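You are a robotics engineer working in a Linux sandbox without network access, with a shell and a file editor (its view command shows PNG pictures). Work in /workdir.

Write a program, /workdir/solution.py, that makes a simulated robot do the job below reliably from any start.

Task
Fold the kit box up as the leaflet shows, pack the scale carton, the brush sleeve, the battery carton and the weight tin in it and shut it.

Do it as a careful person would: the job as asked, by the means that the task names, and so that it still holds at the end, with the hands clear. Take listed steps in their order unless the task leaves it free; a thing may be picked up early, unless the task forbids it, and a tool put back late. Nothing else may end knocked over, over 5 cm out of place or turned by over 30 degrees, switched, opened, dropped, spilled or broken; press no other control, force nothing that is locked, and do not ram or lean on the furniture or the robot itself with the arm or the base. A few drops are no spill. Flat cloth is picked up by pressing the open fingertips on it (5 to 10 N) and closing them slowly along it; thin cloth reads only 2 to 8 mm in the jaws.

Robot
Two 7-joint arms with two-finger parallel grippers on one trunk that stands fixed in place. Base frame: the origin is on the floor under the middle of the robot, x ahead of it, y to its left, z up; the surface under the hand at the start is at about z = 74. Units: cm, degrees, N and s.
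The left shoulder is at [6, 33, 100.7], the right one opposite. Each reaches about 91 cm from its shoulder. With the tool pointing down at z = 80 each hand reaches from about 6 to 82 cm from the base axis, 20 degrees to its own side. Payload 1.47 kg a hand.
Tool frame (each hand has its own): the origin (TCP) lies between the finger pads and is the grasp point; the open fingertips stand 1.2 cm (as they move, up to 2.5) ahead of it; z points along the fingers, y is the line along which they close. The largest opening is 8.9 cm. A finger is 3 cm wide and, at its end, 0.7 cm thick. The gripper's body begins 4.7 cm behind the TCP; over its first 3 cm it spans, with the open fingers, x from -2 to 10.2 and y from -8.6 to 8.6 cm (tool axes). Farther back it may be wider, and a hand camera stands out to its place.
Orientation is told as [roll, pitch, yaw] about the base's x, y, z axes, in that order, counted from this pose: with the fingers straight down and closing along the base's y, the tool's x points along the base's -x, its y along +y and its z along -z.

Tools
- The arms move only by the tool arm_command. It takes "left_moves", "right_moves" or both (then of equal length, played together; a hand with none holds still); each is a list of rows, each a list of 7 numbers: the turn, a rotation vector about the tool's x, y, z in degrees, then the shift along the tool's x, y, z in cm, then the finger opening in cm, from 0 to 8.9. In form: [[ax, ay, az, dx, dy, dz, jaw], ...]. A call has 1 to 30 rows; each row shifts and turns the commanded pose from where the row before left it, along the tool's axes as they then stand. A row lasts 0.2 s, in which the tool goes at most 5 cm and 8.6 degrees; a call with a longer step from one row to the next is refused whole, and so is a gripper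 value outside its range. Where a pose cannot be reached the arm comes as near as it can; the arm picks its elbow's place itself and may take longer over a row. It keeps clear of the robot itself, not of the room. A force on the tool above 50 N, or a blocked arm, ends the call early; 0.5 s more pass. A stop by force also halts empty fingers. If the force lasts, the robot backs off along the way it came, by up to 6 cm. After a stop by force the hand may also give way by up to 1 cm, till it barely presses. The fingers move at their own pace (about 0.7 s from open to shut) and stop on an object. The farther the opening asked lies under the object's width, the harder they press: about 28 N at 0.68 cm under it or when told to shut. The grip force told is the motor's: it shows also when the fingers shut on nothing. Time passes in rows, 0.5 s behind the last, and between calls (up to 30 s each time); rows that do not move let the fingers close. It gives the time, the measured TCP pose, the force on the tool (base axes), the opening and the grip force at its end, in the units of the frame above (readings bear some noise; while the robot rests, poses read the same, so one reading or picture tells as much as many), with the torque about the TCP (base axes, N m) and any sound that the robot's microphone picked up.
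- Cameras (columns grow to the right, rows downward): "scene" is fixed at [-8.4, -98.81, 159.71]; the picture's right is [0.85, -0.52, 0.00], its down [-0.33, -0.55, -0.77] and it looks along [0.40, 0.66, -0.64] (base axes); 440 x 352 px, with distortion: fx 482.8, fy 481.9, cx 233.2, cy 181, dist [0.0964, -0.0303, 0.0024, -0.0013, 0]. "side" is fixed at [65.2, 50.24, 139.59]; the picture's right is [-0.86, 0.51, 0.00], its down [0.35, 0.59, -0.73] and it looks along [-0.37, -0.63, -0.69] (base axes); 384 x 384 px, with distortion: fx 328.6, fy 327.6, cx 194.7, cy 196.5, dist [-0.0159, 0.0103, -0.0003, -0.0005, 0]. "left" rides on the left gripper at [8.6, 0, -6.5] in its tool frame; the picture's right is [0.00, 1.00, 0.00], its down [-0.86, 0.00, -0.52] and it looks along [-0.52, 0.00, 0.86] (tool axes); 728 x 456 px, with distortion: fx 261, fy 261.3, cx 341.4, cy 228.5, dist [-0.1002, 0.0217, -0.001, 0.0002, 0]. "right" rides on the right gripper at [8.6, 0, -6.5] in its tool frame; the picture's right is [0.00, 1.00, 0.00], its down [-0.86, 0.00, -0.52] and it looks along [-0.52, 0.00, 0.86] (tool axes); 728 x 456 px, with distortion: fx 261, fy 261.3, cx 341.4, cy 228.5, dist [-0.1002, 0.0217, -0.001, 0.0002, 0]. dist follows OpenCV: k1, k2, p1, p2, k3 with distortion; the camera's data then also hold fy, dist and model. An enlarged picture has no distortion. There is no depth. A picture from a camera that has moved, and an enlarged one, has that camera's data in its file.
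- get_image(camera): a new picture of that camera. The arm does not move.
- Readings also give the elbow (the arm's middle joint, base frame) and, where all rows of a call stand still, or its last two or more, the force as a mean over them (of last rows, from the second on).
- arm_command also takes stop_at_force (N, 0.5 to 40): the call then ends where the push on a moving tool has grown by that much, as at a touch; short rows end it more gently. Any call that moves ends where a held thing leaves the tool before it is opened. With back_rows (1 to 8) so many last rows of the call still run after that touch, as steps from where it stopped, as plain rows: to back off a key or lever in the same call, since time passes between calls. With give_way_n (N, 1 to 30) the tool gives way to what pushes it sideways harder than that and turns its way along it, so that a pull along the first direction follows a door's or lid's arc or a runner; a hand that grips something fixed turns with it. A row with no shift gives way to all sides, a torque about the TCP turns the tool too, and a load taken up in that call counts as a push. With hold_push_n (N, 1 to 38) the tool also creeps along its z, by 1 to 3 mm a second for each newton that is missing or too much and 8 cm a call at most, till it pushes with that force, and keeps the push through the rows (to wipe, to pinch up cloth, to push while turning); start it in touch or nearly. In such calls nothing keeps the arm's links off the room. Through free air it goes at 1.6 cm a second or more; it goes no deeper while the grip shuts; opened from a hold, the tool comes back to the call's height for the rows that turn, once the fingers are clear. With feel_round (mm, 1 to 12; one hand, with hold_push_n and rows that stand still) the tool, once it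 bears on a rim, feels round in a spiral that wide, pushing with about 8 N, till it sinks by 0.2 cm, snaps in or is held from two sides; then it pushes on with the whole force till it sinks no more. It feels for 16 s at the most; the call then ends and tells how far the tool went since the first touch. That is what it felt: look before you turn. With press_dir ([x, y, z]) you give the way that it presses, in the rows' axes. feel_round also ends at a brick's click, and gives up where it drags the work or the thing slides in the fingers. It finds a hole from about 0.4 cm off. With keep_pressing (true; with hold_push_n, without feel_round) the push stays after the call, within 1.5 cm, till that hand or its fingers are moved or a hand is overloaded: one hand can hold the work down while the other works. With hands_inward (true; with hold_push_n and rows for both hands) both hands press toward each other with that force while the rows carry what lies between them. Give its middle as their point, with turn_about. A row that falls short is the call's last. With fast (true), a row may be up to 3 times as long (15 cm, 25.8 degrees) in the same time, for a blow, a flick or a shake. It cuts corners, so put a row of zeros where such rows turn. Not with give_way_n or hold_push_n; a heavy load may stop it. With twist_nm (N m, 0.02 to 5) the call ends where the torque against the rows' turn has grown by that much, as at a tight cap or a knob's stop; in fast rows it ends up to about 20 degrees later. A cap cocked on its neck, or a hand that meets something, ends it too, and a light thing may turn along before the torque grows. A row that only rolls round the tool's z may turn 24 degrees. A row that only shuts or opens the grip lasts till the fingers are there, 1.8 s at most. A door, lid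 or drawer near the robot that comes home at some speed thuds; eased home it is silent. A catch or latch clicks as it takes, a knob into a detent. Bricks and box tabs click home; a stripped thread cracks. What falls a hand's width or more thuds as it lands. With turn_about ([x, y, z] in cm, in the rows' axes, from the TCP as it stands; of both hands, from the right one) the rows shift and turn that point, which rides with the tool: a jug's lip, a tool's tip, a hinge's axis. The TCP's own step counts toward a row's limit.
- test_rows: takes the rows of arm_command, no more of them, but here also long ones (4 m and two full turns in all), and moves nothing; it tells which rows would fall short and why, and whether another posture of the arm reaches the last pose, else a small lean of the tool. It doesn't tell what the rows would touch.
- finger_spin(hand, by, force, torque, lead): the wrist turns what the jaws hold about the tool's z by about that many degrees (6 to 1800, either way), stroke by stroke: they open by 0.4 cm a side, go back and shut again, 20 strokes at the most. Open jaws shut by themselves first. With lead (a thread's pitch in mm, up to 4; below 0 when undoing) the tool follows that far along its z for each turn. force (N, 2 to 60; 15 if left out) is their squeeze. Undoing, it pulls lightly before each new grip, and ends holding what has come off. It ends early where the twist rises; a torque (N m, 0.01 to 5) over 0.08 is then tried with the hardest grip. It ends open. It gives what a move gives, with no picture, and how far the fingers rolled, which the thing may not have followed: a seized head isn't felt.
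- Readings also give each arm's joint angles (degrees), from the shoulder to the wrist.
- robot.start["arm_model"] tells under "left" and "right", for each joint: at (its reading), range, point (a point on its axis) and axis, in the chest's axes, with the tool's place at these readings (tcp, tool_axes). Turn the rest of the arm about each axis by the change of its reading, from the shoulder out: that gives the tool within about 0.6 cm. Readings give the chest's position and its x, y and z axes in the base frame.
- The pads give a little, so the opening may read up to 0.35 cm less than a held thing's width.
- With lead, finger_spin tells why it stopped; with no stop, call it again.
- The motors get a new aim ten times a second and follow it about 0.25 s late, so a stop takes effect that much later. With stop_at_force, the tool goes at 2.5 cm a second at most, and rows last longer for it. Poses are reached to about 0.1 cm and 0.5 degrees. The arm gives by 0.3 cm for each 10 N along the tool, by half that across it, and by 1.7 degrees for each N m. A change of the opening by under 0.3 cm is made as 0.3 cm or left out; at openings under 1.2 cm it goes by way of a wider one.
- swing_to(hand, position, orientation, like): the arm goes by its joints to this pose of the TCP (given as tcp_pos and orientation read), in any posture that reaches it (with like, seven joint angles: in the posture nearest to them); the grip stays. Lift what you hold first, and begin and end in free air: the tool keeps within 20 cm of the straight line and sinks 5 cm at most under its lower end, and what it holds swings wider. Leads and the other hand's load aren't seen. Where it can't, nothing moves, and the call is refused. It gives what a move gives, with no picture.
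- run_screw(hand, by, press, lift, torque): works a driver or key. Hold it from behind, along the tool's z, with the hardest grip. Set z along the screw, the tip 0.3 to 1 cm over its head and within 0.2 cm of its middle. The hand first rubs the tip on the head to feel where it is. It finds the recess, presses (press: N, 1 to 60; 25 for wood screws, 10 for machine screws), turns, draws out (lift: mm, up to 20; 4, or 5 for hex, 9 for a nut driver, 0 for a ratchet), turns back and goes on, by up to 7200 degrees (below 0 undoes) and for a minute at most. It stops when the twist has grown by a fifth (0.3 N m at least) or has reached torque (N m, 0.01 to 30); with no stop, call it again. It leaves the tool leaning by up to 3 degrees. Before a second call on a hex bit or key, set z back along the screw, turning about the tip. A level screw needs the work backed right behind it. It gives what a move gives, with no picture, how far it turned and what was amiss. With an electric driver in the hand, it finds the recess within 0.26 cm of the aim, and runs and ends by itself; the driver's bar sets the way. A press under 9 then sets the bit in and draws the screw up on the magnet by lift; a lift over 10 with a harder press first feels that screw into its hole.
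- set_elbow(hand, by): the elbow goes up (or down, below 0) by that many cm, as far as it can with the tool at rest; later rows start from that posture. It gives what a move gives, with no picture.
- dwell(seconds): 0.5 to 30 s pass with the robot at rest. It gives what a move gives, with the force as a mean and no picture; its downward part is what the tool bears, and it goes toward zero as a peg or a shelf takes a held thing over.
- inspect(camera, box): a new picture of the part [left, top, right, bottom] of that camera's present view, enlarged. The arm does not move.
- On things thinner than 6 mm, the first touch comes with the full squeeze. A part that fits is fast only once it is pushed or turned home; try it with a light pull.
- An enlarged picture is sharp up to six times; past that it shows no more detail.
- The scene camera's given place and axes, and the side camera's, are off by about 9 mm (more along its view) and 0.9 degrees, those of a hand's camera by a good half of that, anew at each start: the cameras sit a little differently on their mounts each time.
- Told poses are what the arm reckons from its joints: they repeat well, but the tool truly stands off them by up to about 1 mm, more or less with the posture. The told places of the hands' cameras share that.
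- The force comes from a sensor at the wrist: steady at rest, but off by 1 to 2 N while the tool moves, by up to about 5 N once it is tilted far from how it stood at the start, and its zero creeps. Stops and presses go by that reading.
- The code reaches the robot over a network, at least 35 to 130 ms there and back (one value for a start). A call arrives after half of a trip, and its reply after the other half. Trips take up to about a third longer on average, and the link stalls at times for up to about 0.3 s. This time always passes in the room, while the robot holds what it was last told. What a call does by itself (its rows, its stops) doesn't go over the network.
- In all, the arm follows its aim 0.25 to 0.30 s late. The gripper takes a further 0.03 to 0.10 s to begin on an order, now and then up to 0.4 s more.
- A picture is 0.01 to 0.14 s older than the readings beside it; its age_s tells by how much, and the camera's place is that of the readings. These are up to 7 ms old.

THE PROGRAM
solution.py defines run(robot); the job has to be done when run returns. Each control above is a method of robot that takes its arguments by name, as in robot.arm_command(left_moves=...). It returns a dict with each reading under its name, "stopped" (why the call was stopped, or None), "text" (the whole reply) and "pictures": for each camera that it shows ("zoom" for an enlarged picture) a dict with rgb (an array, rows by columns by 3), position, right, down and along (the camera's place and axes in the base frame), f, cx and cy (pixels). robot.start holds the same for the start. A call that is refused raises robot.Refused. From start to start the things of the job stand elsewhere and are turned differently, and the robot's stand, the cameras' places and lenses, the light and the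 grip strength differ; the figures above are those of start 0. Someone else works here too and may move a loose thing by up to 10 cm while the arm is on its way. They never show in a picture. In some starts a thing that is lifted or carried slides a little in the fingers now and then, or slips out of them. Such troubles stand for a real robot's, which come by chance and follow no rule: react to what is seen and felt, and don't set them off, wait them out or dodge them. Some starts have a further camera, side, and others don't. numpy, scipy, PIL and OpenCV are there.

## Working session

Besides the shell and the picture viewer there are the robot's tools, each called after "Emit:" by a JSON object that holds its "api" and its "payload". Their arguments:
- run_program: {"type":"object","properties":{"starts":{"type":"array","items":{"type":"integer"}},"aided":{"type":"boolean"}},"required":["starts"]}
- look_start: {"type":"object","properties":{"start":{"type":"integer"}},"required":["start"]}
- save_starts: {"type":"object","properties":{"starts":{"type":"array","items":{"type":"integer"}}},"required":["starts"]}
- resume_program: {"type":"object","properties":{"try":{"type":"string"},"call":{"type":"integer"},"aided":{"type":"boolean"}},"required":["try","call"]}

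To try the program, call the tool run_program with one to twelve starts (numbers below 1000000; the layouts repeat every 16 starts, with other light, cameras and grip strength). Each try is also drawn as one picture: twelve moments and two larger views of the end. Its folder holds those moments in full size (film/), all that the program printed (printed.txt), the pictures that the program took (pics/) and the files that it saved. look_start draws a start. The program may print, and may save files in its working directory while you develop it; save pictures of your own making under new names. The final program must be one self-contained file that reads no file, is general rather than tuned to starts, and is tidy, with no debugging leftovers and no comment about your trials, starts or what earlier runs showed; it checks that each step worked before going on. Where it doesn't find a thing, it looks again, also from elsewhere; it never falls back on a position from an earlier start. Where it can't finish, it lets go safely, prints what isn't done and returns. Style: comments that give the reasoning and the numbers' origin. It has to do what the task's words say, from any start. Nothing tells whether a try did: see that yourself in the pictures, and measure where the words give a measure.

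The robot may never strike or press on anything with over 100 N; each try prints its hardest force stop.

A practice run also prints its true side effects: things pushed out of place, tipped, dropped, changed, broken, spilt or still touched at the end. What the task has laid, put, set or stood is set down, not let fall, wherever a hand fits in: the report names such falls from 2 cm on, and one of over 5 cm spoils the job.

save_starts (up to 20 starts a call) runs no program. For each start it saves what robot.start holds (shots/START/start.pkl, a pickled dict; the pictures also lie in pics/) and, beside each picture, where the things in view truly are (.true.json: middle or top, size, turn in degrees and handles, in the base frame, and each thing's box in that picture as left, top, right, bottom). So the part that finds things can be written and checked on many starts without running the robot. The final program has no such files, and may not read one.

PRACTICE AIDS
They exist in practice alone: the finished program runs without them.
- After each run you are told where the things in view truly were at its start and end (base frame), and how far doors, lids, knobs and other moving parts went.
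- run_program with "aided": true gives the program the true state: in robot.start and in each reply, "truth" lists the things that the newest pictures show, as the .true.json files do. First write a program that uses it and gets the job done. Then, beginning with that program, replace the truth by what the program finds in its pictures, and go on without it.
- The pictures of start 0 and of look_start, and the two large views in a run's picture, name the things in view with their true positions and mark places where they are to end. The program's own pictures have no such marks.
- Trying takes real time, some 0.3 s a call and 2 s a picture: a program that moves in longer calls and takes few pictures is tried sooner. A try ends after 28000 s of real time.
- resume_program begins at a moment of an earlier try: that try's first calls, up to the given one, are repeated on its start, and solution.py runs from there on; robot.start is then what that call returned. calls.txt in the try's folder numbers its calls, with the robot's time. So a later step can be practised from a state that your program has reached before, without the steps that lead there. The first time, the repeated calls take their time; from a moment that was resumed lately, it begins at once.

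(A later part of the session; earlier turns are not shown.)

```bash
cd /workdir; wc src/*; cat src/e_steps.py
```

```text
  102   486  3244 src/a_geom.py
  176   963  8237 src/b_robot.py
   74   429  3132 src/c_box.py
  245  1800 13039 src/d1_view.py
  120   896  6327 src/d2_things.py
  110   689  5633 src/d3_eyes.py
  529  3696 27816 src/e_steps.py
  150   941  7366 src/f_pack.py
 1506  9900 74794 total
# ------------------------------------------------------------------------------------ the job

def front_point(front, top, inner, along, u=0.0):
    """A point on the inner wall, along cm from its crease, for these three crease angles."""
    return (HINGE['front wall'] + U * u + LENGTH['front wall'] * rising(V, front)
            + LENGTH['wall top'] * rising(V, front + top) + along * rising(V, front + top + inner))


def lid_point(back, lid, along, u=0.0):
    """A point on the lid, along cm from its crease, for these two crease angles."""
    return (HINGE['back wall'] + U * u + LENGTH['back wall'] * rising(-V, back)
            + along * rising(-V, back + lid))


def behind(hinge, out, length, angle, radius, axes):
    """The pose in which a shut finger's back lies against the outer face of a raised panel.
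    Up to 90 degrees the panel's edge rides on the finger; beyond, the fingertip presses the face."""
    along, normal = rising(out, angle), rising(out, angle - 90)
    finger = -np.sign(axes[:, 1] @ out)
    if angle <= 90:
        # The finger reaches up to 2.4 below the edge, which bears on its bar, 1.3 from the middle.
        edge = hinge + along * length + normal * CARD / 2
        overlap = min(edge[2] - 0.2, np.interp(angle, [40, 90], [2.4, length - radius + 0.8]))
        edge -= out * np.interp(angle, [15, 30, 60, 90], [0, 0.3, 0.3, 0])
        return edge - axes @ vec(0, finger * 1.3, tip_ahead(0) - overlap), axes, 0.0
    tip = foremost(tip_points(0, [finger]) @ axes.T, -normal)
    return hinge + along * radius + normal * CARD / 2 - tip, axes, 0.0


def behind_lid(angle):
    """The finger's pose behind the lid; the angle is the back wall's and the lid's together."""
    lid = max(angle - 90, min(12, angle / 5))   # the lid's crease gives 12 before the wall stands
    axes = tool(U, -V, np.interp(angle, [60, 160], [0, 30]))
    return behind(lid_point(angle - lid, lid, 0, -3.5), -V, 14.4, angle,
                  np.interp(angle, [90, 170], [12.6, 10.5]), axes)


class Folder(Eyes):
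    """The steps of the leaflet. Each begins with a look and raises Failed if it did not work."""

    def attempt(self, hand, step, *arguments):
        """Do a step; if it fails, take the hand back and try again."""
        for _ in range(2):
            try:
                return step(*arguments)
            except Failed as error:
                print('Trying again:', error)
                hand.withdraw()
                for holder in (self.left, self.right):
                    if holder.pinning:      # a stop by force also ends its push
                        holder.press(holder.pinning, 15, keep_pressing=True)
        return step(*arguments)

    # ---- holding and moving the box

    def hold(self, hand, point, axes, force=35):
        """Pin the box with shut fingers. The hand keeps pressing while the other one works: with
        35 N on it, friction holds the blank against a push of about 10 N."""
        box = self.box
        self.look(hand, (0, point[1] / 4, 22), U)
        position, _, _ = touching(point, UP, axes)
        hand.travel(*box.put(position + UP * 9, axes, 0.0))
        if hand.move(box.at(position + UP * 0.7), stop_at_force=8):
            raise Failed('the finger meets something above the place where it is to hold the box')
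        hand.press(force, 10, keep_pressing=True)
        # A leaning arm yields askew and would drag the box: give way, at about 20 N a cm.
        hand.follow([(hand.aim[0] + hand.force * vec(1, 1, 0) / 20, hand.aim[1], None)] * 4,
                    keep_pressing=True, **hand.pushing(force))
        if hand.force[2] < force / 2 or box.local(hand.pose[0])[2] < position[2] - 1.5:
            raise Failed('the finger misses the box')
        hand.pinning = force

    def let_go(self, hand):
        """Ease the push off first, or the arm would spring sideways and take the box along."""
        hand.press(1, 3)
        hand.come_off(UP * 2)
        hand.shift(UP * 11)

    def slide_blank(self, goal):
        """Press the flat blank with both hands and slide it to a pose. The pads grip card better
        than the table does, and two of them, 27 apart, can also turn it."""
        box, link = self.box, self.link
        spots = {self.right: vec(0, -17, CARD + tip_ahead(0)), self.left: vec(0, 10, CARD + tip_ahead(0))}
        for hand, spot in spots.items():
            hand.travel(*box.put(spot + UP * 12, tool(V * hand.side), 0.0))
        before = box.pose
        if not self.track(self.view(self.right)) or norm(box.pose[:2] - before[:2]) > 1.5:
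            return      # it has been moved meanwhile
        link.play({hand: [(box.at(spot + UP * 0.4), hand.aim[1], None)] for hand, spot in spots.items()})
        link.play({hand: [(*hand.aim, None)] * 6 for hand in spots}, hold_push_n=12)
        change, middle = goal - box.pose, box.at(0, 0, 0)
        # Half a centimetre a row; a degree moves the farther hand by 0.3.
        parts = sweep(0, 1, 0.5 / max(norm(change[:2]), abs(change[2]) * 0.3, 0.5))[1:]
        link.play({hand: [(middle + vec(*change[:2], 0) * t + rot(UP, change[2] * t) @ (hand.aim[0] - middle),
                           rot(UP, change[2] * t) @ hand.aim[1], None) for t in parts]
                   for hand in spots}, hold_push_n=12)
        link.play({hand: [(hand.aim[0] + UP * z, hand.aim[1], None) for z in (1, 14)] for hand in spots})
        for hand in spots:
            hand.aim = hand.pose
        box.pose = goal.copy()

    def place_blank(self):
        """Lay the blank straight, with room for a finger all round it, and pin it. The far side
        wall's edge is 15 from the middle and a hand behind it needs 6 more; the inner wall's is
        at 19.15."""
        left, right = self.left, self.right
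        self.survey()
        foot, slope = self.leaflet
        y = self.board_edge(foot - 21) - 19.15 - 2.5
        foot += slope * (y - 5)
        # The farther right the blank lies, the nearer it has to be for the left arm to reach it;
        # but the table may end as little as 39 before the leaflet.
        goal = vec(np.clip(np.interp(y, [-22, -16], [42, 49]), foot - 23, foot - 21), y, 0)

        def in_place(slack):
            return norm(self.box.pose[:2] - goal[:2]) < slack and abs(self.box.pose[2]) < 3 * slack

        for _ in range(7):
            if in_place(1):
                right.travel(*self.box.put(vec(-6, -30, 20), tool(-V)))
                self.attempt(left, self.hold, left, vec(0, 4, CARD), tool(-V, V, 45))
                self.look(right, (-3, -8, 18), -V)
                if in_place(2):
                    return
                self.let_go(left)
                left.travel(*self.box.put(vec(0, 24, 22), tool(V)))
            self.slide_blank(goal)
            left.travel(*self.box.put(vec(0, 24, 22), tool(V)))
            self.look(right, (0, -10, 24), -V)
        raise Failed('the blank does not slide to its place')

    # ---- raising a panel that lies flat

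    def stroke(self, hand, edge, out, radius, camera, force, angles):
        """Set one pad on the table by a panel's edge, push against the edge and rise along an arc:
        friction takes the edge up. Tell through how many of the angles it stayed on the pad."""
        box, jaw, gap = self.box, 4.0, 0.6
        axes = tool(camera, out, 6)     # the lean keeps the other finger 0.4 higher, over the card
        pad = axes @ vec(0, np.sign(axes[:, 1] @ out) * jaw / 2, tip_ahead(jaw))
        start = edge + out * gap - pad
        hand.travel(*box.put(start + UP * 6, axes, jaw))
        hand.move(box.at(start + UP * 0.35))
        free = hand.force
        hand.press(6, 4, may_stop=True)
        # The finger slides up to the edge and on by as much as it yields, at about 16 N a cm.
        hand.shift(box.axes @ -out * (gap + 0.1 + force / 16), step=0.12, may_stop=True, **hand.pushing(6))
        kept = 0
        for a0, a1 in zip([0, *angles], angles):
            centre = hand.aim[0] - box.axes @ rising(out, a0) * radius
            arc = np.linspace(a0, a1, min(int(radius * (a1 - a0) / 8), 30))     # 0.14 cm a row
            hand.follow([(centre + box.axes @ rising(out, a) * radius, hand.aim[1], None) for a in arc],
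                        may_stop=True, **hand.pushing(force, box.axes @ -out))
            if norm(hand.force - free) < 1.3:   # no more than the sensor's drift: it has slipped off
                break
            kept += 1
        hand.shift(box.axes @ out * ((start - box.local(hand.aim[0])) @ out), step=0.7, may_stop=True)
        hand.come_off(UP)
        return kept

    def lift(self, hand, name, hinge, length, camera, place, first_radius=None):
        """Bend a flat panel up so far that it stays off the table and a finger fits behind it.
        Flat card takes 13 N to start; once its edge is off the table, 5 N carry it further."""
        out = OUT[name]
        edge = hinge * vec(1, 1, 0) + out * length
        for _ in range(4):
            started = self.stroke(hand, edge, out, first_radius or length, camera, 13, [25, 40])
            self.look(hand, place, camera)
            if started:
                raised = self.stroke(hand, edge, out, length, camera, 5, [35, 62]) == 2
                self.box.angles[name] = 27 if raised else 15
                self.look(hand, place, camera)
                if raised:
                    return
        raise Failed(f'the {name} does not come off the table')

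    def push_over(self, hand, hinge, out, length, camera, angle, trail):
        """Push a raised panel over with the back of a shut finger and hold it there a while. Open
        fingers would curl in under such a load."""
        def at(a, overlap=0.9):
            axes = tool(camera, out, np.interp(a, [90, 150], [0, trail]))
            return behind(hinge, out, length, a, length - overlap, axes)

        box = self.box
        start, axes, _ = at(15)
        start = start + out * 0.8
        hand.travel(*box.put(start + UP * 7, axes, 0.0))
        hand.move(box.at(start), step=2)
        hand.follow(box.path(map(at, sweep(15, 90, 5))))
        hand.follow(box.path(map(at, sweep(95, angle, 5))), stop_at_force=25)
        self.link.dwell(12)
        # On the way back the finger lies lower, or the panel's edge would catch under its bar.
        hand.follow(box.path(at(a, 1.7) for a in sweep(angle - 18, 95, 8)))
        hand.shift(box.axes @ out * 2, step=0.7)
        hand.shift(UP * 6)

    def fold_flat_panel(self, name, across, camera, angle, wanted, place, trail=0):
        """Card springs back to about two thirds of what it is folded beyond 14 degrees, if it is
        held for 10 s. So fold a panel to an angle well past the one wanted, and measure from a place
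        where it rests. The finger works this far across from the panel's middle, and its wrist
        trails by up to trail degrees."""
        hand, box = self.right, self.box
        hinge = HINGE[name] + across
        self.look(hand, place, camera)
        if box.angles[name] < 45:
            self.lift(hand, name, hinge, LENGTH[name], camera, place)
        for extra in (0, 6):
            self.push_over(hand, hinge, OUT[name], LENGTH[name], camera, angle + extra, trail)
            box.angles[name] = wanted
            self.look(hand, place, camera, {name: (25, 115)})
            if box.angles[name] > wanted - 7:
                break
        if box.angles[name] < wanted - 18:
            raise Failed(f'the {name} does not stay up')

    # ---- ears

    def sweep_ear(self, hand, side, end, angle):
        """Swing an ear in with the fingertip just over the floor; a higher push tips the side wall."""
        hinge, inward, outward = vec(side * 9.65, end * 7.33, 0), -U * side, V * end

        def at(a, clear=0.0):
            along, ahead = outward * cos(a) + inward * sin(a), inward * cos(a) - outward * sin(a)
            # The wrist trails; in front it also leans to the left, or the far ear is out of reach.
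            lean = -ahead * 10 + V * (end > 0) * 15 * max(cos(a), 0)
            axes = tool(outward, lean, norm(lean))
            points = tip_points(0) @ axes.T
            tip = foremost(points * vec(1, 1, 0), ahead) + UP * points[:, 2].min()
            # It pushes 4.3 out on an ear 5.9 long, and passes 0.35 over the card.
            return hinge + along * 4.3 - ahead * CARD / 2 - inward * clear + UP * 0.65 - tip, axes, 0.0

        box = self.box
        start, axes, _ = at(0, 2.4)
        hand.travel(*box.put(start + UP * 9, axes, 0.0))
        if hand.move(box.at(start), stop_at_force=8):
            raise Failed('something is in the way beside an ear')
        hand.follow(box.path([at(0, 1.3), *map(at, sweep(0, angle, 10))]), step=1, stop_at_force=15)
        self.link.dwell(8)
        hand.follow(box.path(map(at, sweep(angle, 60, 15))), step=1.5)
        hand.shift(UP * 8)

    def fold_ear(self, hand, where, end, angle):
        """An ear that rests at 65 or more is taken along by the wall that comes up outside it."""
        side, toward = SIDES[where], 1 if end == 'front' else -1
        name, place = f'{where} {end} ear', (side * 6, toward * 8, 18)
        self.look(hand, place, V * toward)
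        self.sweep_ear(hand, side, toward, angle)
        self.box.angles[name] = 84
        self.look(hand, place, V * toward, {where + ' side': (65, 100), name: (20, 125)})
        if self.box.angles[name] < 65:
            raise Failed(f'the {name} does not stay in')

    # ---- front wall

    def crease_inner_wall(self):
        """Take the inner wall by its faces and turn it. A push on its face would bend only the
        crease of the wall top, and the wall would later jam edge-on against the floor."""
        hand, box = self.left, self.box

        def at(front, top, inner, jaw, along=5.2):
            # Working off the middle and leaning toward the robot keeps the wrist within reach. If
            # the box is far off, the pads twist on the card to lean more, and keep off the near ear.
            more = far * np.interp(front + top + inner, [75, 135], [0, 1])
            axes = tool(U, V, 90 - front - top - inner) @ rot(V, 8 + 17 * more)
            return front_point(front, top, inner, along, far - 1), axes, jaw

        self.look(hand, (0, 12, 18), U)
        far = np.interp(norm(box.pose[:2] - hand.shoulder[:2]), [65, 68], [0, 1])
        if box.angles['front wall'] < 20:
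            # The first stroke bends the nearest creases, 5.9 from the edge, whatever its arc.
            length = sum(LENGTH[name] for name in ('front wall', 'wall top', 'inner wall'))
            self.lift(hand, 'front wall', HINGE['front wall'], length, U, (0, 12, 18), 5.9)
        # The wall rests at about 27: the lower finger goes under it and lifts it into the grip.
        position, axes = at(38, 0, 0, 8.0, 6.4)[0], at(45, 0, 0, 8.0)[1]
        # Leaning so, the hand comes nearly in line with the forearm, where the wrist can flip over.
        # With the shoulder turned toward the box from the outset, the wrist stays bent.
        ready = position - axes[:, 2] * 6 + UP * 2
        hand.home()
        hand.swing(box.at(ready + UP * 8), box.axes @ axes, [55, -15, -30, 145, 60, 35, -15])
        hand.move(box.at(ready), jaw=8.0)
        hand.move(box.at(position), step=2)
        hand.follow(box.path(at(44 + 8 * t, 0, 0, 7 - 5.5 * t, 6.2 - t) for t in sweep(0, 1, 0.2)))
        if not hand.pinch_card():
            box.angles['front wall'] = 15
            raise Failed('the inner wall is not between the fingers')
        # The front wall goes flat again meanwhile, so that the hand turns over the floor.
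        hand.follow(box.path(at(np.interp(t, [0, 0.6], [52, 1]), 5 * t, 130 * t, 0.0)
                             for t in sweep(0.04, 1, 0.04)), stop_at_force=30)
        self.link.dwell(8)
        # Back to where the crease rests, with the front wall bent up to stay off the table.
        hand.follow(box.path(at(np.interp(t, [0.3, 1], [1, 55]), 5, np.interp(t, [0, 0.6], [130, 72]), 0.0)
                             for t in sweep(0.07, 1, 0.07)))
        self.link.dwell(3)
        hand.follow(box.path(at(a, 5, 72, 0.0) for a in (50, 45, 40, 35)))
        hand.grip(4.0)
        hand.shift(hand.aim[1][:, 2] * -6)
        box.angles.update({'front wall': 28, 'wall top': 7, 'inner wall': 65})

    def roll_front_wall(self):
        """Stand the front wall up with one finger and draw the inner wall down with the other."""
        hand, box = self.left, self.box

        def outer_tip(point, lean, jaw):
            # The hand works off the middle and leans outward, to leave room for the other hand.
            axes = tool(U, V, lean)
            outer = np.sign(axes[:, 1] @ V)
            axes = axes @ rot(V, 12 * outer)
            return point + U * 3 - axes @ vec(0, outer * jaw / 2, tip_ahead(jaw)), axes, jaw

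        def raising(a):
            """The outer fingertip on the front wall's outer face, with the wall at this angle."""
            height = np.interp(a, [22, 60], [4.2, 3.2])
            point = HINGE['front wall'] + height * rising(V, a) + CARD / 2 * rising(V, a - 90)
            return outer_tip(point, np.interp(a, [40, 90], [48, 42]), 8.9)

        def closing(a):
            """The inner fingertip on the inner wall, with both creases together at this angle; the
            outer one stays on the upright wall's face at v = 7.8."""
            top = np.interp(a, [120, 180], [20, 55])
            along = np.interp(a, [90, 180], [3.9, 3.2])
            inner = front_point(89, top, a - top, along) + CARD / 2 * rising(V, a)
            lean = np.interp(a, [50, 90, 130, 170], [48, 34, 16, 0])
            jaw = (7.8 - inner[1]) / cos(lean)
            return outer_tip(inner + jaw * rising(V, -lean), lean, jaw)

        self.look(hand, (0, 12, 18), U)
        position, axes, _ = raising(22)
        entry = position + V * 2.3 * (box.angles['front wall'] < 35)    # round the fold, if it is low
        hand.travel(*box.put(entry - axes[:, 2] * 6 + UP * 6, axes, 8.9))
        hand.follow(box.path((p, axes) for p in (entry - axes[:, 2] * 4, entry, position)), step=1.5)
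        hand.follow(box.path(map(raising, sweep(30, 86, 4))))
        hand.follow(box.path(map(closing, sweep(45, 120, 5))), step=1, stop_at_force=35)
        for _ in range(3):
            for angles in (sweep(125, 165, 5), (170, 175, 180, 180, 180)):
                hand.follow(box.path(map(closing, angles)), step=1, stop_at_force=35)
            # The fold has to push the ears down, and they give way only slowly.
            for _ in range(4):
                if hand.width < 1.4:    # the finished double wall is 1 thick
                    return
                self.link.dwell(5)
            # Opening a little lets a stuck ear settle before the next squeeze.
            hand.follow(box.path(map(closing, sweep(150, 110, 10))), may_stop=True)
        hand.grip(6.0)
        box.angles.update({'front wall': 43, 'wall top': 12, 'inner wall': 75})
        raise Failed('the inner wall does not come down')

    def press_tabs_home(self):
        """Press the wall top down while the left hand keeps the double wall pinched. The push grows
        until both tabs have clicked; the hand leans toward the robot, away from the other one."""
        hand, box = self.right, self.box
        position, axes, _ = touching(vec(-5.5, 7.2, 5.95), UP, tool(-V, -U, 35))
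        hand.travel(*box.put(vec(-6, -4, 16), axes, 0.0))
        hand.follow(box.path((position + by, axes) for by in (vec(-1, -4, 4), UP * 2, UP * 0.3)), step=2)
        self.link.heard = ''
        for force in (10, 20, 25, 30, 35, 38, 38, 38):
            hand.press(force, 5)
            if self.link.heard.count('click') >= 2:
                break
        hand.come_off(UP * 2)
        hand.shift(box.axes @ vec(-4, 0, 4))
        hand.travel(*box.put(vec(-8, -30, 22), tool(-V)))
        if 'click' not in self.link.heard:
            raise Failed('the tabs do not click into their slots')
        box.angles.update({name: 90 for name in CREASES if 'side' in name or 'front' in name})
        box.angles.update({'wall top': 83, 'inner wall': 97})

    def draw_tray(self):
        """Draw the tray by its front wall to the board, where the left hand reaches all of it."""
        hand, box = self.left, self.box
        hand.grip(0.5)
        way = self.board_edge(box.pose[0]) - 7.8 - 4 - box.pose[1]      # 4 stay free for a finger
        hand.shift(V * way, step=0.8)
        box.pose[1] += way
        hand.grip(4.0)
        hand.shift(UP * 9)

    def flatten_wall_top(self):
        """The tabs catch while the wall top still slopes. The fingers' flat end, laid across it,
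        bears on its inner edge, where a push has the most leverage."""
        self.hold(self.left, vec(0, 6.0, 5.7), tool(V, V, -5), 38)
        self.link.dwell(4)
        self.let_go(self.left)
        self.box.angles.update({'wall top': 90, 'inner wall': 90})

    # ---- back wall and lid

    def steady(self):
        """Pin the tray by its front wall, out of the lid's way. The fingers' flat end lies on the
        wall's outer edge, and its lower corner hangs outside, so the wall cannot slip from under it."""
        self.attempt(self.left, self.hold, self.left, vec(3, 9.0, 5.3), tool(V, V, 20), 20)

    def push_lid(self, start, end):
        """Put a finger behind the lid and push it from one angle to another."""
        hand, box = self.right, self.box
        position, axes, _ = behind_lid(start)
        position = position - V * 1.5
        hand.travel(*box.put(position + UP * 9, axes, 0.0))
        hand.move(box.at(position), step=2)
        hand.follow(box.path(map(behind_lid, sweep(start, end, 3))), step=1.5)

    def raise_back_wall(self):
        """Lift the lid by its flap until a finger fits under it, then push the wall upright."""
        hand, box = self.right, self.box

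        def at(lid, flap, jaw, along=4.5):
            point = lid_point(lid, 0, LENGTH['lid'], -2) + along * rising(-V, flap)
            return point, tool(U, V, flap - 90), jaw

        self.look(hand, (0, -22, 22), U)
        position, axes, _ = at(0, 75, 6.0, 5.4)
        hand.travel(*box.put(position - axes[:, 2] * 6, axes, 6.0))
        hand.move(box.at(position), step=2)
        hand.follow(box.path([at(0, 75, 3.0, 4.9), at(0, 75, 1.5)]))
        if not hand.pinch_card():
            raise Failed('the flap is not between the fingers')
        # Bent to 54, the back wall keeps the lid's far end well off the table.
        hand.follow(box.path(at(a, 75 + 0.9 * a, 0.0) for a in sweep(3, 54, 3)))
        self.link.dwell(3)
        hand.follow(box.path(at(a, 72 + a, 0.0) for a in sweep(50, 26, 4)))
        hand.grip(4.0)
        hand.shift(hand.aim[1][:, 2] * -5)
        self.push_lid(12, 110)
        self.link.dwell(10)
        hand.follow(box.path(map(behind_lid, sweep(100, 40, 10))))
        hand.shift(UP * 6)
        box.angles.update({'back wall': 32, 'lid': 2})
        self.look(hand, (3, -18, 28), U, {'back wall': (0, 70)})
        if box.angles['back wall'] < 18:
            raise Failed('the back wall does not stay up')

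    def swing_lid(self, wide_open):
        """The right hand swings the lid over. The left one holds the tray till the lid bears down
        on it, and then tucks the flap in behind the front wall."""
        left, right, box = self.left, self.right, self.box

        def swing(start, end):
            if right.follow(box.path(map(behind_lid, sweep(start + 2, end, 2))), stop_at_force=15):
                raise Failed('the lid is blocked')

        def tucking(v, z=6.15):
            """The fingers' narrow side toward the flap, their end just over the wall top."""
            axes = tool(V, V, 10)
            return box.put(vec(3, v, z) - axes @ vec(-1.6, 0, tip_ahead(0)), axes, 0.0)

        if wide_open:
            self.steady()
            self.look(right, (0, -18, 28), U)
            self.push_lid(12, 100)
            swing(100, 124)
            left.press(1, 3)
            left.come_off(UP * 0.8)
            left.move(*tucking(11), step=1)
        else:
            left.travel(*tucking(13, 14))
            left.move(*tucking(11), step=2)
            self.push_lid(100, 124)
        # At 156 the flap's edge is just over the front wall, whose inner face is at v = 6.8; by
        # 168 it is inside. The wings, creased square, go in by themselves.
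        swing(124, 156)
        left.move(*tucking(5.8), step=0.4)
        swing(156, 168)
        left.move(*tucking(10), step=1)
        left.move(*tucking(16, 14))
        swing(168, 180)
        # Held shut a while and let go slowly, the lid is kept down by the flap's friction.
        self.link.dwell(10)
        right.shift(UP * 2, step=0.1)
        box.angles.update({'back wall': 88, 'lid': 92, 'flap': 88})

    def shut(self):
        """Swing the lid over until it is seen to stay shut by itself."""
        left, right, box = self.left, self.right, self.box
        gap = 90
        for _ in range(4):
            try:
                self.swing_lid(gap == 90)
            except Failed as error:
                print('Trying again:', error)
                left.withdraw()
                box.angles.update({'back wall': 50, 'lid': 34})     # as far as they spring back
            right.withdraw()
            right.travel(*box.put(vec(-4, -32, 26), tool(U)))
            left.grip(8.9)
            gap = lid_gap(box, self.look(left, (0, 11, 16), V))
            if gap <= 3:
                return
        raise Failed('the lid does not stay shut')

    # ---- the leaflet's steps in their order

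    def fold_tray(self):
        """Side walls, ears, then the front wall rolled over the ears. Each hand holds while the
        other folds at its own end. Folded to 140 or 150, a crease rests a little short of square."""
        left, right, box = self.left, self.right, self.box
        for where, side in SIDES.items():
            self.attempt(right, self.fold_flat_panel, where + ' side', -3 * V, -V, 150, 84,
                         (side * 3, -8, 18))
        for where in ('far', 'near'):
            self.attempt(right, self.fold_ear, right, where, 'back', 148)
        self.let_go(left)
        left.travel(*box.put(vec(0, 26, 20), tool(V)))
        self.attempt(right, self.hold, right, vec(0, -5, CARD), tool(U, -V, 42))
        for where in ('far', 'near'):
            self.attempt(left, self.fold_ear, left, where, 'front', 140)
        self.attempt(left, self.crease_inner_wall)
        self.attempt(left, self.roll_front_wall)
        self.let_go(right)
        self.attempt(right, self.press_tabs_home)
        self.draw_tray()
        self.attempt(left, self.flatten_wall_top)

    def fold_lid(self):
        """The wings and the flap are pre-creased while the lid still lies on the table: there it can be
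        held, and the raised flap is then the handle by which to lift it."""
        left, right, box = self.left, self.right, self.box
        self.attempt(left, self.hold, left, vec(0, -17, CARD), tool(U, V, 35))
        # The wings have to rest square, or they would land on top of the side walls.
        for where, side in SIDES.items():
            self.attempt(right, self.fold_flat_panel, where + ' wing', -2.5 * V, -V, 155, 89,
                         (side * 3, -25, 18))
        # The flap is left short of square, so that it will rub on the front wall and keep the lid shut.
        self.attempt(right, self.fold_flat_panel, 'flap', -2 * U, U, 122, 71, (-3, -28, 18), 30)
        right.travel(*box.put(vec(-6, -34, 22), tool(U)))
        self.let_go(left)
        self.steady()
        self.attempt(right, self.raise_back_wall)
        right.travel(*box.put(vec(-4, -32, 26), tool(U)))
        self.let_go(left)
```

```bash
cd /workdir; cat src/a_geom.py src/b_robot.py src/c_box.py src/d3_eyes.py src/f_pack.py
```

```text
"""Fold the kit box, pack the four goods and shut it.

One hand pins the blank while the other lifts a panel by friction and pushes it well past square,
since card springs back. The hands' cameras find the box before each step and check it afterwards.

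Units are cm, degrees and N. Most poses are given in the box's frame: its origin is on the table
under the middle of the box's floor, v points to the front wall (the robot's left once the blank
lies straight) and u to the far side wall (away from the robot).
"""
import re
from functools import partial

import cv2
import numpy as np
from scipy.ndimage import gaussian_filter1d
from scipy.optimize import least_squares, minimize
from scipy.spatial import ConvexHull
from scipy.spatial.transform import Rotation
from scipy.special import expit, softmax

TABLE = 74.0    # the table top's height
CARD = 0.3      # the card's thickness
U, V, UP = np.eye(3)


class Failed(Exception):
    """A step did not work and cannot be put right."""


# ---------------------------------------------------------------------------------- geometry

def vec(*a):
    return np.array(a, float)


def norm(v):
    return np.linalg.norm(v, axis=-1)


def unit(v):
    return v / np.maximum(norm(v), 1e-9)[..., None]


def sin(a):
    return np.sin(np.radians(a))


def cos(a):
    return np.cos(np.radians(a))


def rot(axis, degrees):
    return Rotation.from_rotvec(unit(axis) * np.radians(degrees)).as_matrix()


def heading(v):
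    return np.degrees(np.arctan2(v[1], v[0]))


def rising(e, angle):
    """The level direction e, raised by an angle."""
    return e * cos(angle) + UP * sin(angle)


def sweep(start, end, step):
    """Evenly spaced values from start to end, both included."""
    return np.linspace(start, end, int(np.ceil(abs(end - start) / step)) + 1)


def tool(camera, lean_to=U, lean=0.0):
    """Tool axes: fingers down, camera on the given side, then the wrist leant toward lean_to."""
    return rot(np.cross(UP, lean_to), lean) @ np.stack([camera, np.cross(-UP, camera), -UP], 1)


def tip_ahead(jaw):
    """How far the fingertips stand ahead of the TCP. They swing on links 5.5 long, from 1.2 when
    open to 2.5 when shut."""
    return np.sqrt(5.5 ** 2 - (jaw / 2 - 0.9) ** 2) - 2.99


def tip_points(jaw, fingers=(-1, 1)):
    """Fingertips in tool axes: pads 3.2 x 0.6 with round corners, and a bar behind each."""
    z = tip_ahead(jaw)
    pads = [(s * (1.2 + 0.4 * sin(a)), f * (jaw / 2 + t), z - 0.4 + 0.4 * cos(a))
            for f in fingers for s in (-1, 1) for t in (0, 0.6) for a in (0, 22, 45, 68, 90)]
    return np.array(pads + [(s * 0.8, f * (jaw / 2 + 1.3), z - 0.8)
                            for f in fingers for s in (-1, 1)])


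def foremost(points, direction, softness=0.12):
    """Where a set of points first meets a plane that it moves toward; smooth as it turns."""
    depth = points @ direction
    weight = np.exp((depth - depth.max()) / softness)
    middle = weight @ points / weight.sum()
    return middle + direction * (depth.max() - middle @ direction)


def touching(point, normal, axes):
    """The pose in which the shut fingertips touch a surface at this point."""
    return point - foremost(tip_points(0) @ axes.T, -normal), axes, 0.0


# -------------------------------------------------------------------------------------- arms

class Link:
    """The robot, its latest readings and its two hands."""

    def __init__(self, robot):
        self.robot, self.reading, self.heard = robot, robot.start, ''
        self.left, self.right = Hand(self, 'left', 1), Hand(self, 'right', -1)

    def call(self, control, **arguments):
        try:
            reply = getattr(self.robot, control)(**arguments)
        except self.robot.Refused as error:
            raise Failed(f'the robot refuses a call: {error}') from error
        if 'left_tcp_pos' in reply:
            self.reading = reply
        self.heard += str(reply.get('heard') or '')
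        return reply

    def dwell(self, seconds):
        self.call('dwell', seconds=seconds)

    def play(self, paths, step=4.0, may_stop=False, **options):
        """Take hands through their lists of (position, axes, opening); tell what stopped them.
        Rows stay under the robot's limits of 5 cm and 8.6 degrees, and go out 30 at a time."""
        poses = {hand: [(*hand.aim, hand.jaw)] for hand in paths}
        for goals in zip(*paths.values()):
            legs = [(poses[hand], *poses[hand][-1], *goal) for hand, goal in zip(paths, goals)]
            turns = [Rotation.from_matrix(r0.T @ r1).as_rotvec() for _, _, r0, _, _, r1, _ in legs]
            longest = max(norm(p1 - p0) for _, p0, _, _, p1, _, _ in legs)
            count = max(1, int(np.ceil(max(longest / step, np.degrees(norm(turns).max()) / 8) - 1e-6)))
            for (out, p0, r0, j0, p1, _, j1), turn in zip(legs, turns):
                out += [(p0 + (p1 - p0) * t, r0 @ Rotation.from_rotvec(turn * t).as_matrix(),
                         j0 if j1 is None else j1) for t in np.arange(1, count + 1) / count]
        done, total = 0, len(next(iter(poses.values()))) - 1
        while done < total:
            end = min(done + 30, total)
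            moves = {hand.name + '_moves': [
                [*map(float, Rotation.from_matrix(r0.T @ r1).as_rotvec(degrees=True)),
                 *map(float, r0.T @ (p1 - p0)), float(jaw)]
                for (p0, r0, _), (p1, r1, jaw) in zip(poses[hand][done:end], poses[hand][done + 1:])]
                for hand in paths}
            reply = self.call('arm_command', **moves, **options)
            stopped = reply['stopped']
            short = [key for key in reply if 'out of reach' in key]
            for hand in paths:
                hand.aim, hand.jaw = poses[hand][end][:2], poses[hand][end][2]
                if stopped or short or 'hold_push_n' in options:
                    hand.aim = hand.pose
            if short:
                raise Failed(short[0])
            if stopped and 'left the tool' in stopped and not may_stop:
                # Card that slips off the empty fingers reads as a lost load: just go on.
                rest = done + int(re.search(r'row (\d+)', stopped).group(1))
                return self.play({hand: poses[hand][rest:] for hand in paths}, step, **options)
            if stopped and not (may_stop or 'stop_at_force' in options):
                raise Failed(stopped)
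            if stopped:
                return stopped
            done = end
        return None


class Hand:
    def __init__(self, link, name, side):
        self.link, self.name, self.side = link, name, side
        self.shoulder = vec(6, 33 * side, 100.7)
        self.aim, self.jaw = self.pose, float(np.clip(self.width, 0, 8.9))
        self.mount = np.zeros(6)    # the camera's error: shift and turn in its own axes
        self.cast = np.zeros(3, np.float32)     # its colour cast, as logarithms
        self.pinning = 0    # the force with which it is to keep the box pinned

    @property
    def pose(self):
        reading = self.link.reading
        turn = Rotation.from_euler('xyz', reading[self.name + '_orientation'], degrees=True)
        return vec(*reading[self.name + '_tcp_pos']), turn.as_matrix() @ tool(-U)

    @property
    def force(self):
        return vec(*self.link.reading[self.name + '_force'])

    @property
    def width(self):
        return self.link.reading[self.name + '_grip_width']

    @property
    def holding(self):
        """The fingers go on to the opening asked unless something is between them."""
        return self.width > self.jaw + 0.12

    @property
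    def twisted(self):
        """From move to move the elbow drifts aside. Much beyond 60 degrees of twist the upper arm
        flips over, and so may the wrist; both then work close to a joint's end."""
        joints = self.link.reading[self.name + '_joint angles']
        return abs(joints[2]) > 60 or joints[5] < 0

    def follow(self, path, **options):
        return self.link.play({self: path}, **options)

    def move(self, position, axes=None, jaw=None, **options):
        return self.follow([(position, self.aim[1] if axes is None else axes, jaw)], **options)

    def shift(self, by, **options):
        return self.move(self.aim[0] + by, **options)

    def grip(self, jaw):
        self.move(self.aim[0], jaw=jaw, may_stop=True)

    def pinch_card(self):
        """Shut the fingers; tell whether they hold one layer of card."""
        self.grip(0.0)
        if CARD / 2 < self.width < 2 * CARD:
            return True
        self.grip(4.0)
        return False

    def pushing(self, force, direction=-UP):
        """The options for a call that keeps up a push along a direction of the base frame."""
        return dict(hold_push_n=force, press_dir=[float(x) for x in self.aim[1].T @ direction])

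    def press(self, force, rows, **options):
        """Press down where the hand stands."""
        return self.follow([(*self.aim, None)] * rows, **self.pushing(force), **options)

    def come_off(self, by):
        """Leave a contact. A push leaves the robot's aim off the tool, so take it up anew."""
        self.shift(by, may_stop=True)
        self.aim, self.pinning = self.pose, 0

    def withdraw(self):
        """Let go, back out of whatever the hand was doing, and up over everything on the table."""
        if self.holding:
            self.grip(min(self.width + 2, 8.9))
        try:
            self.come_off(self.aim[1][:, 2] * -3)
            self.come_off(UP * max(TABLE + 22 - self.aim[0][2], 0))
        except Failed:
            self.home()

    def travel(self, position, axes, jaw=None):
        """A move through free air. The last joint ends where the camera points at the shoulder,
        so the hand rolls the other way round."""
        def split(p, r):
            axis = np.cross(-UP, r[:, 2])
            lean = unit(axis) * np.arctan2(norm(axis), -r[2, 2])
            stop = heading(self.shoulder - p) % 360
            return lean, stop + (heading(Rotation.from_rotvec(-lean).apply(r[:, 0])) - stop) % 360

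        start = self.aim[0]
        (lean0, roll0), (lean1, roll1) = split(*self.aim), split(position, axes)
        turn = abs(roll1 - roll0) + np.degrees(norm(lean1 - lean0))
        path = [(start + (position - start) * t,
                 Rotation.from_rotvec(lean0 + (lean1 - lean0) * t).as_matrix()
                 @ tool(rot(UP, roll0 + (roll1 - roll0) * t) @ U), jaw)
                for t in sweep(0, 1, 1 / max(1, norm(position - start) / 3.5, turn / 7.9))[1:]]
        self.follow(path)
        self.aim = self.pose    # small errors add up from call to call: free air shows them
        self.move(position, axes)

    def swing(self, position, axes, like):
        orientation = Rotation.from_matrix(axes @ tool(-U).T).as_euler('xyz', degrees=True)
        self.link.call('swing_to', hand=self.name, position=position.tolist(),
                       orientation=orientation.tolist(), like=like)
        self.aim = self.pose

    def home(self):
        """Take up the plain posture, elbow over the shoulder, from which all later moves start."""
        try:
            self.move(vec(40, self.aim[0][1], 106), jaw=8.9)
        except Failed:
            pass    # a joint at its end: the swing frees it
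        # These joint angles lie far from the joints' ends and let the hand roll equally both ways.
        self.swing(vec(40, 33 * self.side, 104), tool(U), [0, -25, 0, 128, 0, 77, 0])

# ----------------------------------------------------------------------------- the box's model

def mirrored(*half):
    return [*half, *[(-u, v) for u, v in reversed(half)]]


# Each panel of the flat blank, measured from pictures: what it hangs on, and its outline, whose
# last and first corner are the ends of its crease.
PANELS = {
    'floor': (None, mirrored((9.65, -7.65), (9.65, 7.65))),
    'front wall': ('floor', mirrored((9.75, 7.65), (9.75, 12.98))),
    'wall top': ('front wall', mirrored((9.6, 12.98), (9.6, 13.67))),
    'inner wall': ('wall top', mirrored((9.3, 13.67), (9.05, 18.87))),
    'back wall': ('floor', mirrored((9.75, -7.63), (9.75, -12.93))),
    'lid': ('back wall', mirrored((9.15, -12.93), (9.15, -27.2))),
    'flap': ('lid', mirrored((8.5, -27.2), (7.4, -31.7))),
}
SIDES = {'near': -1, 'far': 1}
for where, s in SIDES.items():
    PANELS[where + ' side'] = 'floor', [(s * 9.65, -7.33), (s * 15, -7.33), (s * 15, 7.33), (s * 9.65, 7.33)]
    PANELS[where + ' wing'] = 'lid', [(s * u, v) for u, v in (
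        (9.15, -13.4), (11.3, -14.9), (12.75, -16.5), (13.5, -18.5), (13.5, -24.8), (9.15, -26.5))]
    for end, t in (('front', 1), ('back', -1)):
        PANELS[f'{where} {end} ear'] = where + ' side', [(s * u, t * v) for u, v in (
            (9.9, 7.33), (9.9, 13.25), (13.85, 13.25), (14.85, 11.3), (14.85, 7.33))]


def crease_of(name):
    """A point of a panel's crease, the direction in which the panel leaves it, and its length."""
    outline = np.array([(*corner, CARD / 2) for corner in PANELS[name][1]])
    middle, along = (outline[0] + outline[-1]) / 2, unit(outline[0] - outline[-1])
    out = np.cross(along, UP)
    out *= np.sign(out @ (outline.mean(0) - middle))
    return middle, out, ((outline - middle) @ out).max()


CREASES = {name: crease_of(name) for name in PANELS if name != 'floor'}
HINGE, OUT, LENGTH = ({name: crease[k] for name, crease in CREASES.items()} for k in range(3))
FLOOR = vec(9.65, 7.65)     # half the floor's size along u and v


class Box:
    """Where the box stands (x, y, yaw) and how far each of its creases is folded."""

    def __init__(self, pose):
        self.pose = vec(*pose)
        self.angles = dict.fromkeys(CREASES, 0.0)

    @property
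    def axes(self):
        return rot(UP, self.pose[2])

    def at(self, *point):
        point = point[0] if len(point) == 1 else vec(*point)
        return vec(*self.pose[:2], TABLE) + point @ self.axes.T

    def local(self, point):
        return (point - self.at(0, 0, 0)) @ self.axes

    def put(self, position, axes, jaw=None):
        return self.at(position), self.axes @ axes, jaw

    def path(self, poses):
        return [self.put(*pose) for pose in poses]

    def folded(self, name, changed):
        """The turn and shift that take a panel from the flat blank to where it stands."""
        if name == 'floor':
            return np.eye(3), np.zeros(3)
        turn, shift = self.folded(PANELS[name][0], changed)
        own = rot(np.cross(OUT[name], UP), changed.get(name, self.angles[name]))
        return turn @ own, shift + turn @ (HINGE[name] - own @ HINGE[name])


class Eyes:
    """What the robot knows of the table, and the looks that keep it up to date."""

    def __init__(self, robot):
        self.link = Link(robot)
        self.left, self.right = self.link.left, self.link.right
        self.box = self.board = self.leaflet = None

    def view(self, hand):
        return View(self.link.call('get_image', camera=hand.name)['pictures'][hand.name], hand)

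    def survey(self):
        """Find the blank, the board and the leaflet, and learn how the cameras sit."""
        def view_from(hand, place, camera):
            hand.travel(place + shift, tool(camera))
            return self.view(hand)

        for hand in (self.right, self.left):
            hand.home()
        for shift in (vec(0, 0, 0), vec(-4, -4, 0), vec(3, 4, 0)):
            views = []
            for hand, y in ((self.right, -18), (self.left, -2)):
                outward = V * hand.side
                views += [view_from(hand, vec(42, y, 104) - 6 * outward, -outward),
                          view_from(hand, vec(50, y, 104), U),
                          view_from(hand, vec(42, y, 104) + 6 * outward, outward)]
                if hand is self.right:
                    score, pose = max(search_blank(view) for view in views[1:])
                if score > 0.33:    # chance reaches 0.25
                    # Only views from two heights tell a camera's shift from its tilt.
                    views.append(view_from(hand, Box(pose).at(0, 4 * hand.side - 4, 11), outward))
                hand.travel(vec(44, 29 * hand.side - 5, 104), tool(outward))
            if score <= 0.33:
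                continue
            self.box = Box(pose)
            calibrate(self.box, views, (self.right, self.left))
            balance(self.box, [view for view in views if view.hand is self.left])
            agreeing = sum(fit_pose(Box(self.box.pose), view, 0.2) > 0.15 for view in views)
            contrast, *self.leaflet = find_leaflet(views[::2])
            view = self.view(self.left)
            score, *self.board = find_thing(view, 'board', vec(46, 16, 0), 16, lambda _: TABLE)
            # With the cameras' errors known, the views must all put the blank at the same place.
            if agreeing >= len(views) - 1 and contrast > 0.05 and score > 0.4:
                return
        raise Failed('the blank, the board and the leaflet are not all to be seen')

    def board_edge(self, x):
        """How near the board comes to a box that stands at this x."""
        points = outline('board', *self.board)
        away = np.abs(points[:, 0] - x)
        return points[away < away.min() + 8, 1].min()

    def level(self, point):
        """The height of the ground at a point: the box's floor, the board or the table."""
        place, yaw = self.board
        if (np.abs(self.box.local(point)[:2]) < FLOOR).all():
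            return TABLE + CARD
        on_board = (np.abs((point - place) @ rot(UP, yaw))[:2] < vec(*SIZES['board'][:2]) / 2).all()
        return TABLE + on_board * SIZES['board'][2]

    def track(self, view):
        """Bring the box's pose up to date; tell whether the view shows the box. A fit at the old
        place may rest on a few parallel lines, so also try wherever someone may have pushed it."""
        box, start, fits = self.box, self.box.pose.copy(), []
        for shift in grid(np.zeros(3), 10, 2.5).reshape(-1, 3):
            box.pose = start + shift
            fits.append((fit_pose(box, view, 1.5, turn=12), *box.pose))
        box.pose = vec(*max(fits)[1:])
        far = fit_pose(box, view, 1.0) / 1.15, *box.pose    # a new place has to fit clearly better
        box.pose = start
        score, *pose = max(far, (fit_pose(box, view, 1.5), *box.pose))
        seen = score > 0.08     # chance gives 0.05, the box 0.13 to 0.35
        box.pose = vec(*pose) if seen else start
        return seen

    def look(self, hand, place, camera, scan=None):
        """Find the box from a place over it, and measure creases between two limits each."""
        for shift in (vec(0, 0, 0), vec(0, 0, 6), vec(-4, 4 * hand.side, 8)):
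            pose = self.box.put(vec(*place) + shift, tool(camera))
            hand.travel(*pose)
            if hand.twisted:
                hand.home()
                hand.travel(*pose)
            view = self.view(hand)
            if self.track(view):
                for name, limits in (scan or {}).items():
                    fit_angle(self.box, view, name, *limits)
                return view
        raise Failed('the box is not to be seen')

    def find_good(self, name):
        """Look for a good in the box and on and around the board, from other sides if glare hides
        it: (view, place, yaw)."""
        # The last look takes in all the table onto which a good may have been pushed or dropped.
        looks = (vec(0, -1, 22), V, 17), (vec(0, -4, 25), U, 20), (vec(-5, 3, 28), V, 30)
        for shift, camera, reach in looks:
            view = self.look(self.left, shift - 2 * V, camera)
            score, place, yaw = find_thing(view, name, self.box.at(0, 0, 0), 10, self.level)
            if score < SEEN:
                self.left.travel(self.board[0] + shift, tool(camera), 8.9)
                view = self.view(self.left)
                score, *board = find_thing(view, 'board', self.board[0], 11, lambda _: TABLE)
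                if score > 0.5:
                    self.board = board
                score, place, yaw = find_thing(view, name, self.board[0], reach, self.level)
            if score >= SEEN:
                return view, place, yaw
        raise Failed(f'the {name} is not to be seen')


# Each good's place in the box and the way its length runs there. In this order there is room for
# the fingers beside each, and all stay clear of the lid's wings and flap.
PLACES = {'scale carton': (vec(-3.8, -0.3, CARD), V), 'brush sleeve': (vec(1.9, -0.3, CARD), V),
          'battery carton': (vec(5.8, -3.1, CARD), U), 'weight tin': (vec(5.8, 1.9, CARD), U)}


def grip_height(name):
    """The TCP's height over a good's foot, with the fingertips 0.8 clear of the ground."""
    return 0.8 + tip_ahead(SIZES[name][1])


class Packer(Folder):
    def choose_grip(self, view, name, place, yaw):
        """The grip whose fingers keep clearest of the walls and the other goods, as
        (shift from the good's middle, the camera's side, opening)."""
        length, width, _ = SIZES[name]
        obstacles = [self.box.at(rectangle(19.3, 14.6))]    # the walls
        for other in PLACES:
            score, *found = find_thing(view, other, place, 11, self.level)
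            if other != name and score >= SEEN:
                obstacles.append(outline(other, *found))
        obstacles = np.vstack(obstacles)

        def merit(grip):
            # A finger covers 3.2 x 1.3. With 0.6 of room, prefer a central grip and wide jaws.
            shift, camera, jaw = grip
            x, y, _ = np.abs((obstacles - place - shift) @ tool(camera)).T
            gap = np.maximum(x - 1.6, np.abs(y - jaw / 2 - 0.65) - 0.65).min()
            return min(gap, 0.6) - 0.05 * norm(shift) + 0.1 * jaw + 0.05 * camera[1]

        # The camera stays off the side of the arm's own shoulder, where the last joint ends.
        yaws = range(-60, 100, 30) if name == 'weight tin' else [(yaw + 65) % 180 - 65]
        ways = [rot(UP, a) @ U for a in yaws]
        spare = 0 if name == 'weight tin' else length / 2 - 1.5
        return max(((way * spare * part, way, width + room) for way in ways
                    for part in (0, -0.5, 0.5, -1, 1) for room in (2.4, 1.2)), key=merit)

    def pick(self, view, name, place, yaw):
        """Lift a good; tell how far its middle lies from the TCP, toward the camera."""
        hand, width = self.left, SIZES[name][1]
        shift, camera, jaw = self.choose_grip(view, name, place, yaw)
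        shift = shift + UP * grip_height(name)
        hand.travel(place + shift + UP * 10, tool(camera), jaw)
        if hand.move(place + shift + UP * 2.5, stop_at_force=5):
            raise Failed(f'something is in the way over the {name}')
        # Someone may have moved it meanwhile: look once more from just above.
        score, now, turned = find_thing(self.view(hand), name, place, 10, self.level)
        if score >= SEEN:
            # The fingers have 1.2 of room on either side; a smaller change is simply followed.
            if norm(now - place) > 1.5 or name != 'weight tin' and abs(sin(turned - yaw)) > sin(15):
                raise Failed(f'the {name} has moved')
            place = now
        hand.move(place + shift + UP * 2)
        if hand.move(place + shift, stop_at_force=5):
            hand.come_off(UP * 0.3)     # it may lie on top of something
        hand.grip(width + 0.3)
        # 0.3 under its width is a gentle grip; lying on its side, a carton is narrower.
        for under in (0.3, 0.7, 1.1):
            hand.grip(width - under)
            if hand.holding:
                break
        hand.move(vec(*hand.aim[0][:2], TABLE + 7 + grip_height(name)), step=1.5)     # over the walls
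        return -shift @ camera

    def set_down(self, name, off_middle):
        """Carry a good over its place and lower it until it touches the floor."""
        hand, box = self.left, self.box
        goal, way = PLACES[name]

        def over_goal(height):
            return box.put(goal - way * off_middle + UP * (grip_height(name) + height), tool(way))

        for _ in range(4):
            hand.travel(*over_goal(6.7))
            if not hand.holding:
                raise Failed(f'the {name} is not in the hand')
            # The box may have been moved, and the good may have slid in the fingers.
            view, tcp, before = self.view(hand), hand.pose[0], box.pose
            self.track(view)
            score, held, _ = find_thing(view, name, tcp, 4.5, lambda _: tcp[2] - grip_height(name))
            if score > 0.35:    # it scores less if it hangs aslant, and is then misplaced
                off_middle = (held - tcp) @ box.axes @ way
            if norm(box.pose[:2] - before[:2]) > 1.5:
                continue
            hand.move(*over_goal(6.7))
            if hand.move(*over_goal(1.2), stop_at_force=4):
                # One end touches early: a firmer push turns the good level in the fingers.
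                hand.move(*over_goal(-0.3), step=0.3, stop_at_force=8)
            else:
                hand.move(*over_goal(-1), step=0.2, stop_at_force=3)
            if hand.pose[0][2] < over_goal(2.6)[0][2]:      # any higher, it is on a wall
                hand.grip(SIZES[name][1] + 0.6)
                hand.shift(UP * 8, step=2)
                return
            hand.come_off(UP * 3)
        raise Failed(f'the {name} does not go into the box')

    def put_back(self):
        """Set what the left hand holds down on the middle of the board."""
        hand = self.left
        hand.travel(self.board[0] + UP * 12, tool(V))
        hand.shift(UP * -9, stop_at_force=3)
        hand.grip(hand.width + 1)
        hand.shift(UP * 10, step=2)

    def pack(self, name):
        """Fetch a good from wherever it lies, until it is seen at its place in the box."""
        set_down = False
        for tries in range(9):
            view, place, yaw = self.find_good(name)
            inside = (np.abs(self.box.local(outline(name, place, yaw))[:, :2]) < FLOOR - CARD / 2).all()
            placed = set_down and norm(self.box.local(place) - PLACES[name][0]) < 1.5
            # If it has fallen into the box and cannot be bettered, it is packed all the same.
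            if inside and (placed or tries > 4):
                return
            try:
                self.set_down(name, self.pick(view, name, place, yaw))
                set_down = True
            except Failed as error:
                print('Trying again:', error)
                set_down = False
                if self.left.holding:
                    self.put_back()
                self.left.withdraw()
        raise Failed(f'the {name} does not get into the box')

    def stand_clear(self):
        """Let go of everything and take both hands up and away."""
        for hand in (self.left, self.right):
            try:
                hand.withdraw()
                hand.move(vec(38, 28 * hand.side, 102))
            except Failed as error:
                print(f'The {hand.name} hand stays where it is:', error)


def run(robot):
    job = Packer(robot)
    steps = [('lay the blank straight', job.place_blank), ('fold the tray', job.fold_tray),
             ('fold the lid', job.fold_lid),
             *[('pack the ' + name, partial(job.pack, name)) for name in PLACES],
             ('shut the lid', job.shut)]
    try:
        while steps:
            steps[0][1]()
            steps.pop(0)
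        print('The box is folded, packed and shut.')
    except Failed as error:
        print(f'Stopped because {error}. Not done:', '; '.join(name for name, _ in steps))
    job.stand_clear()
```

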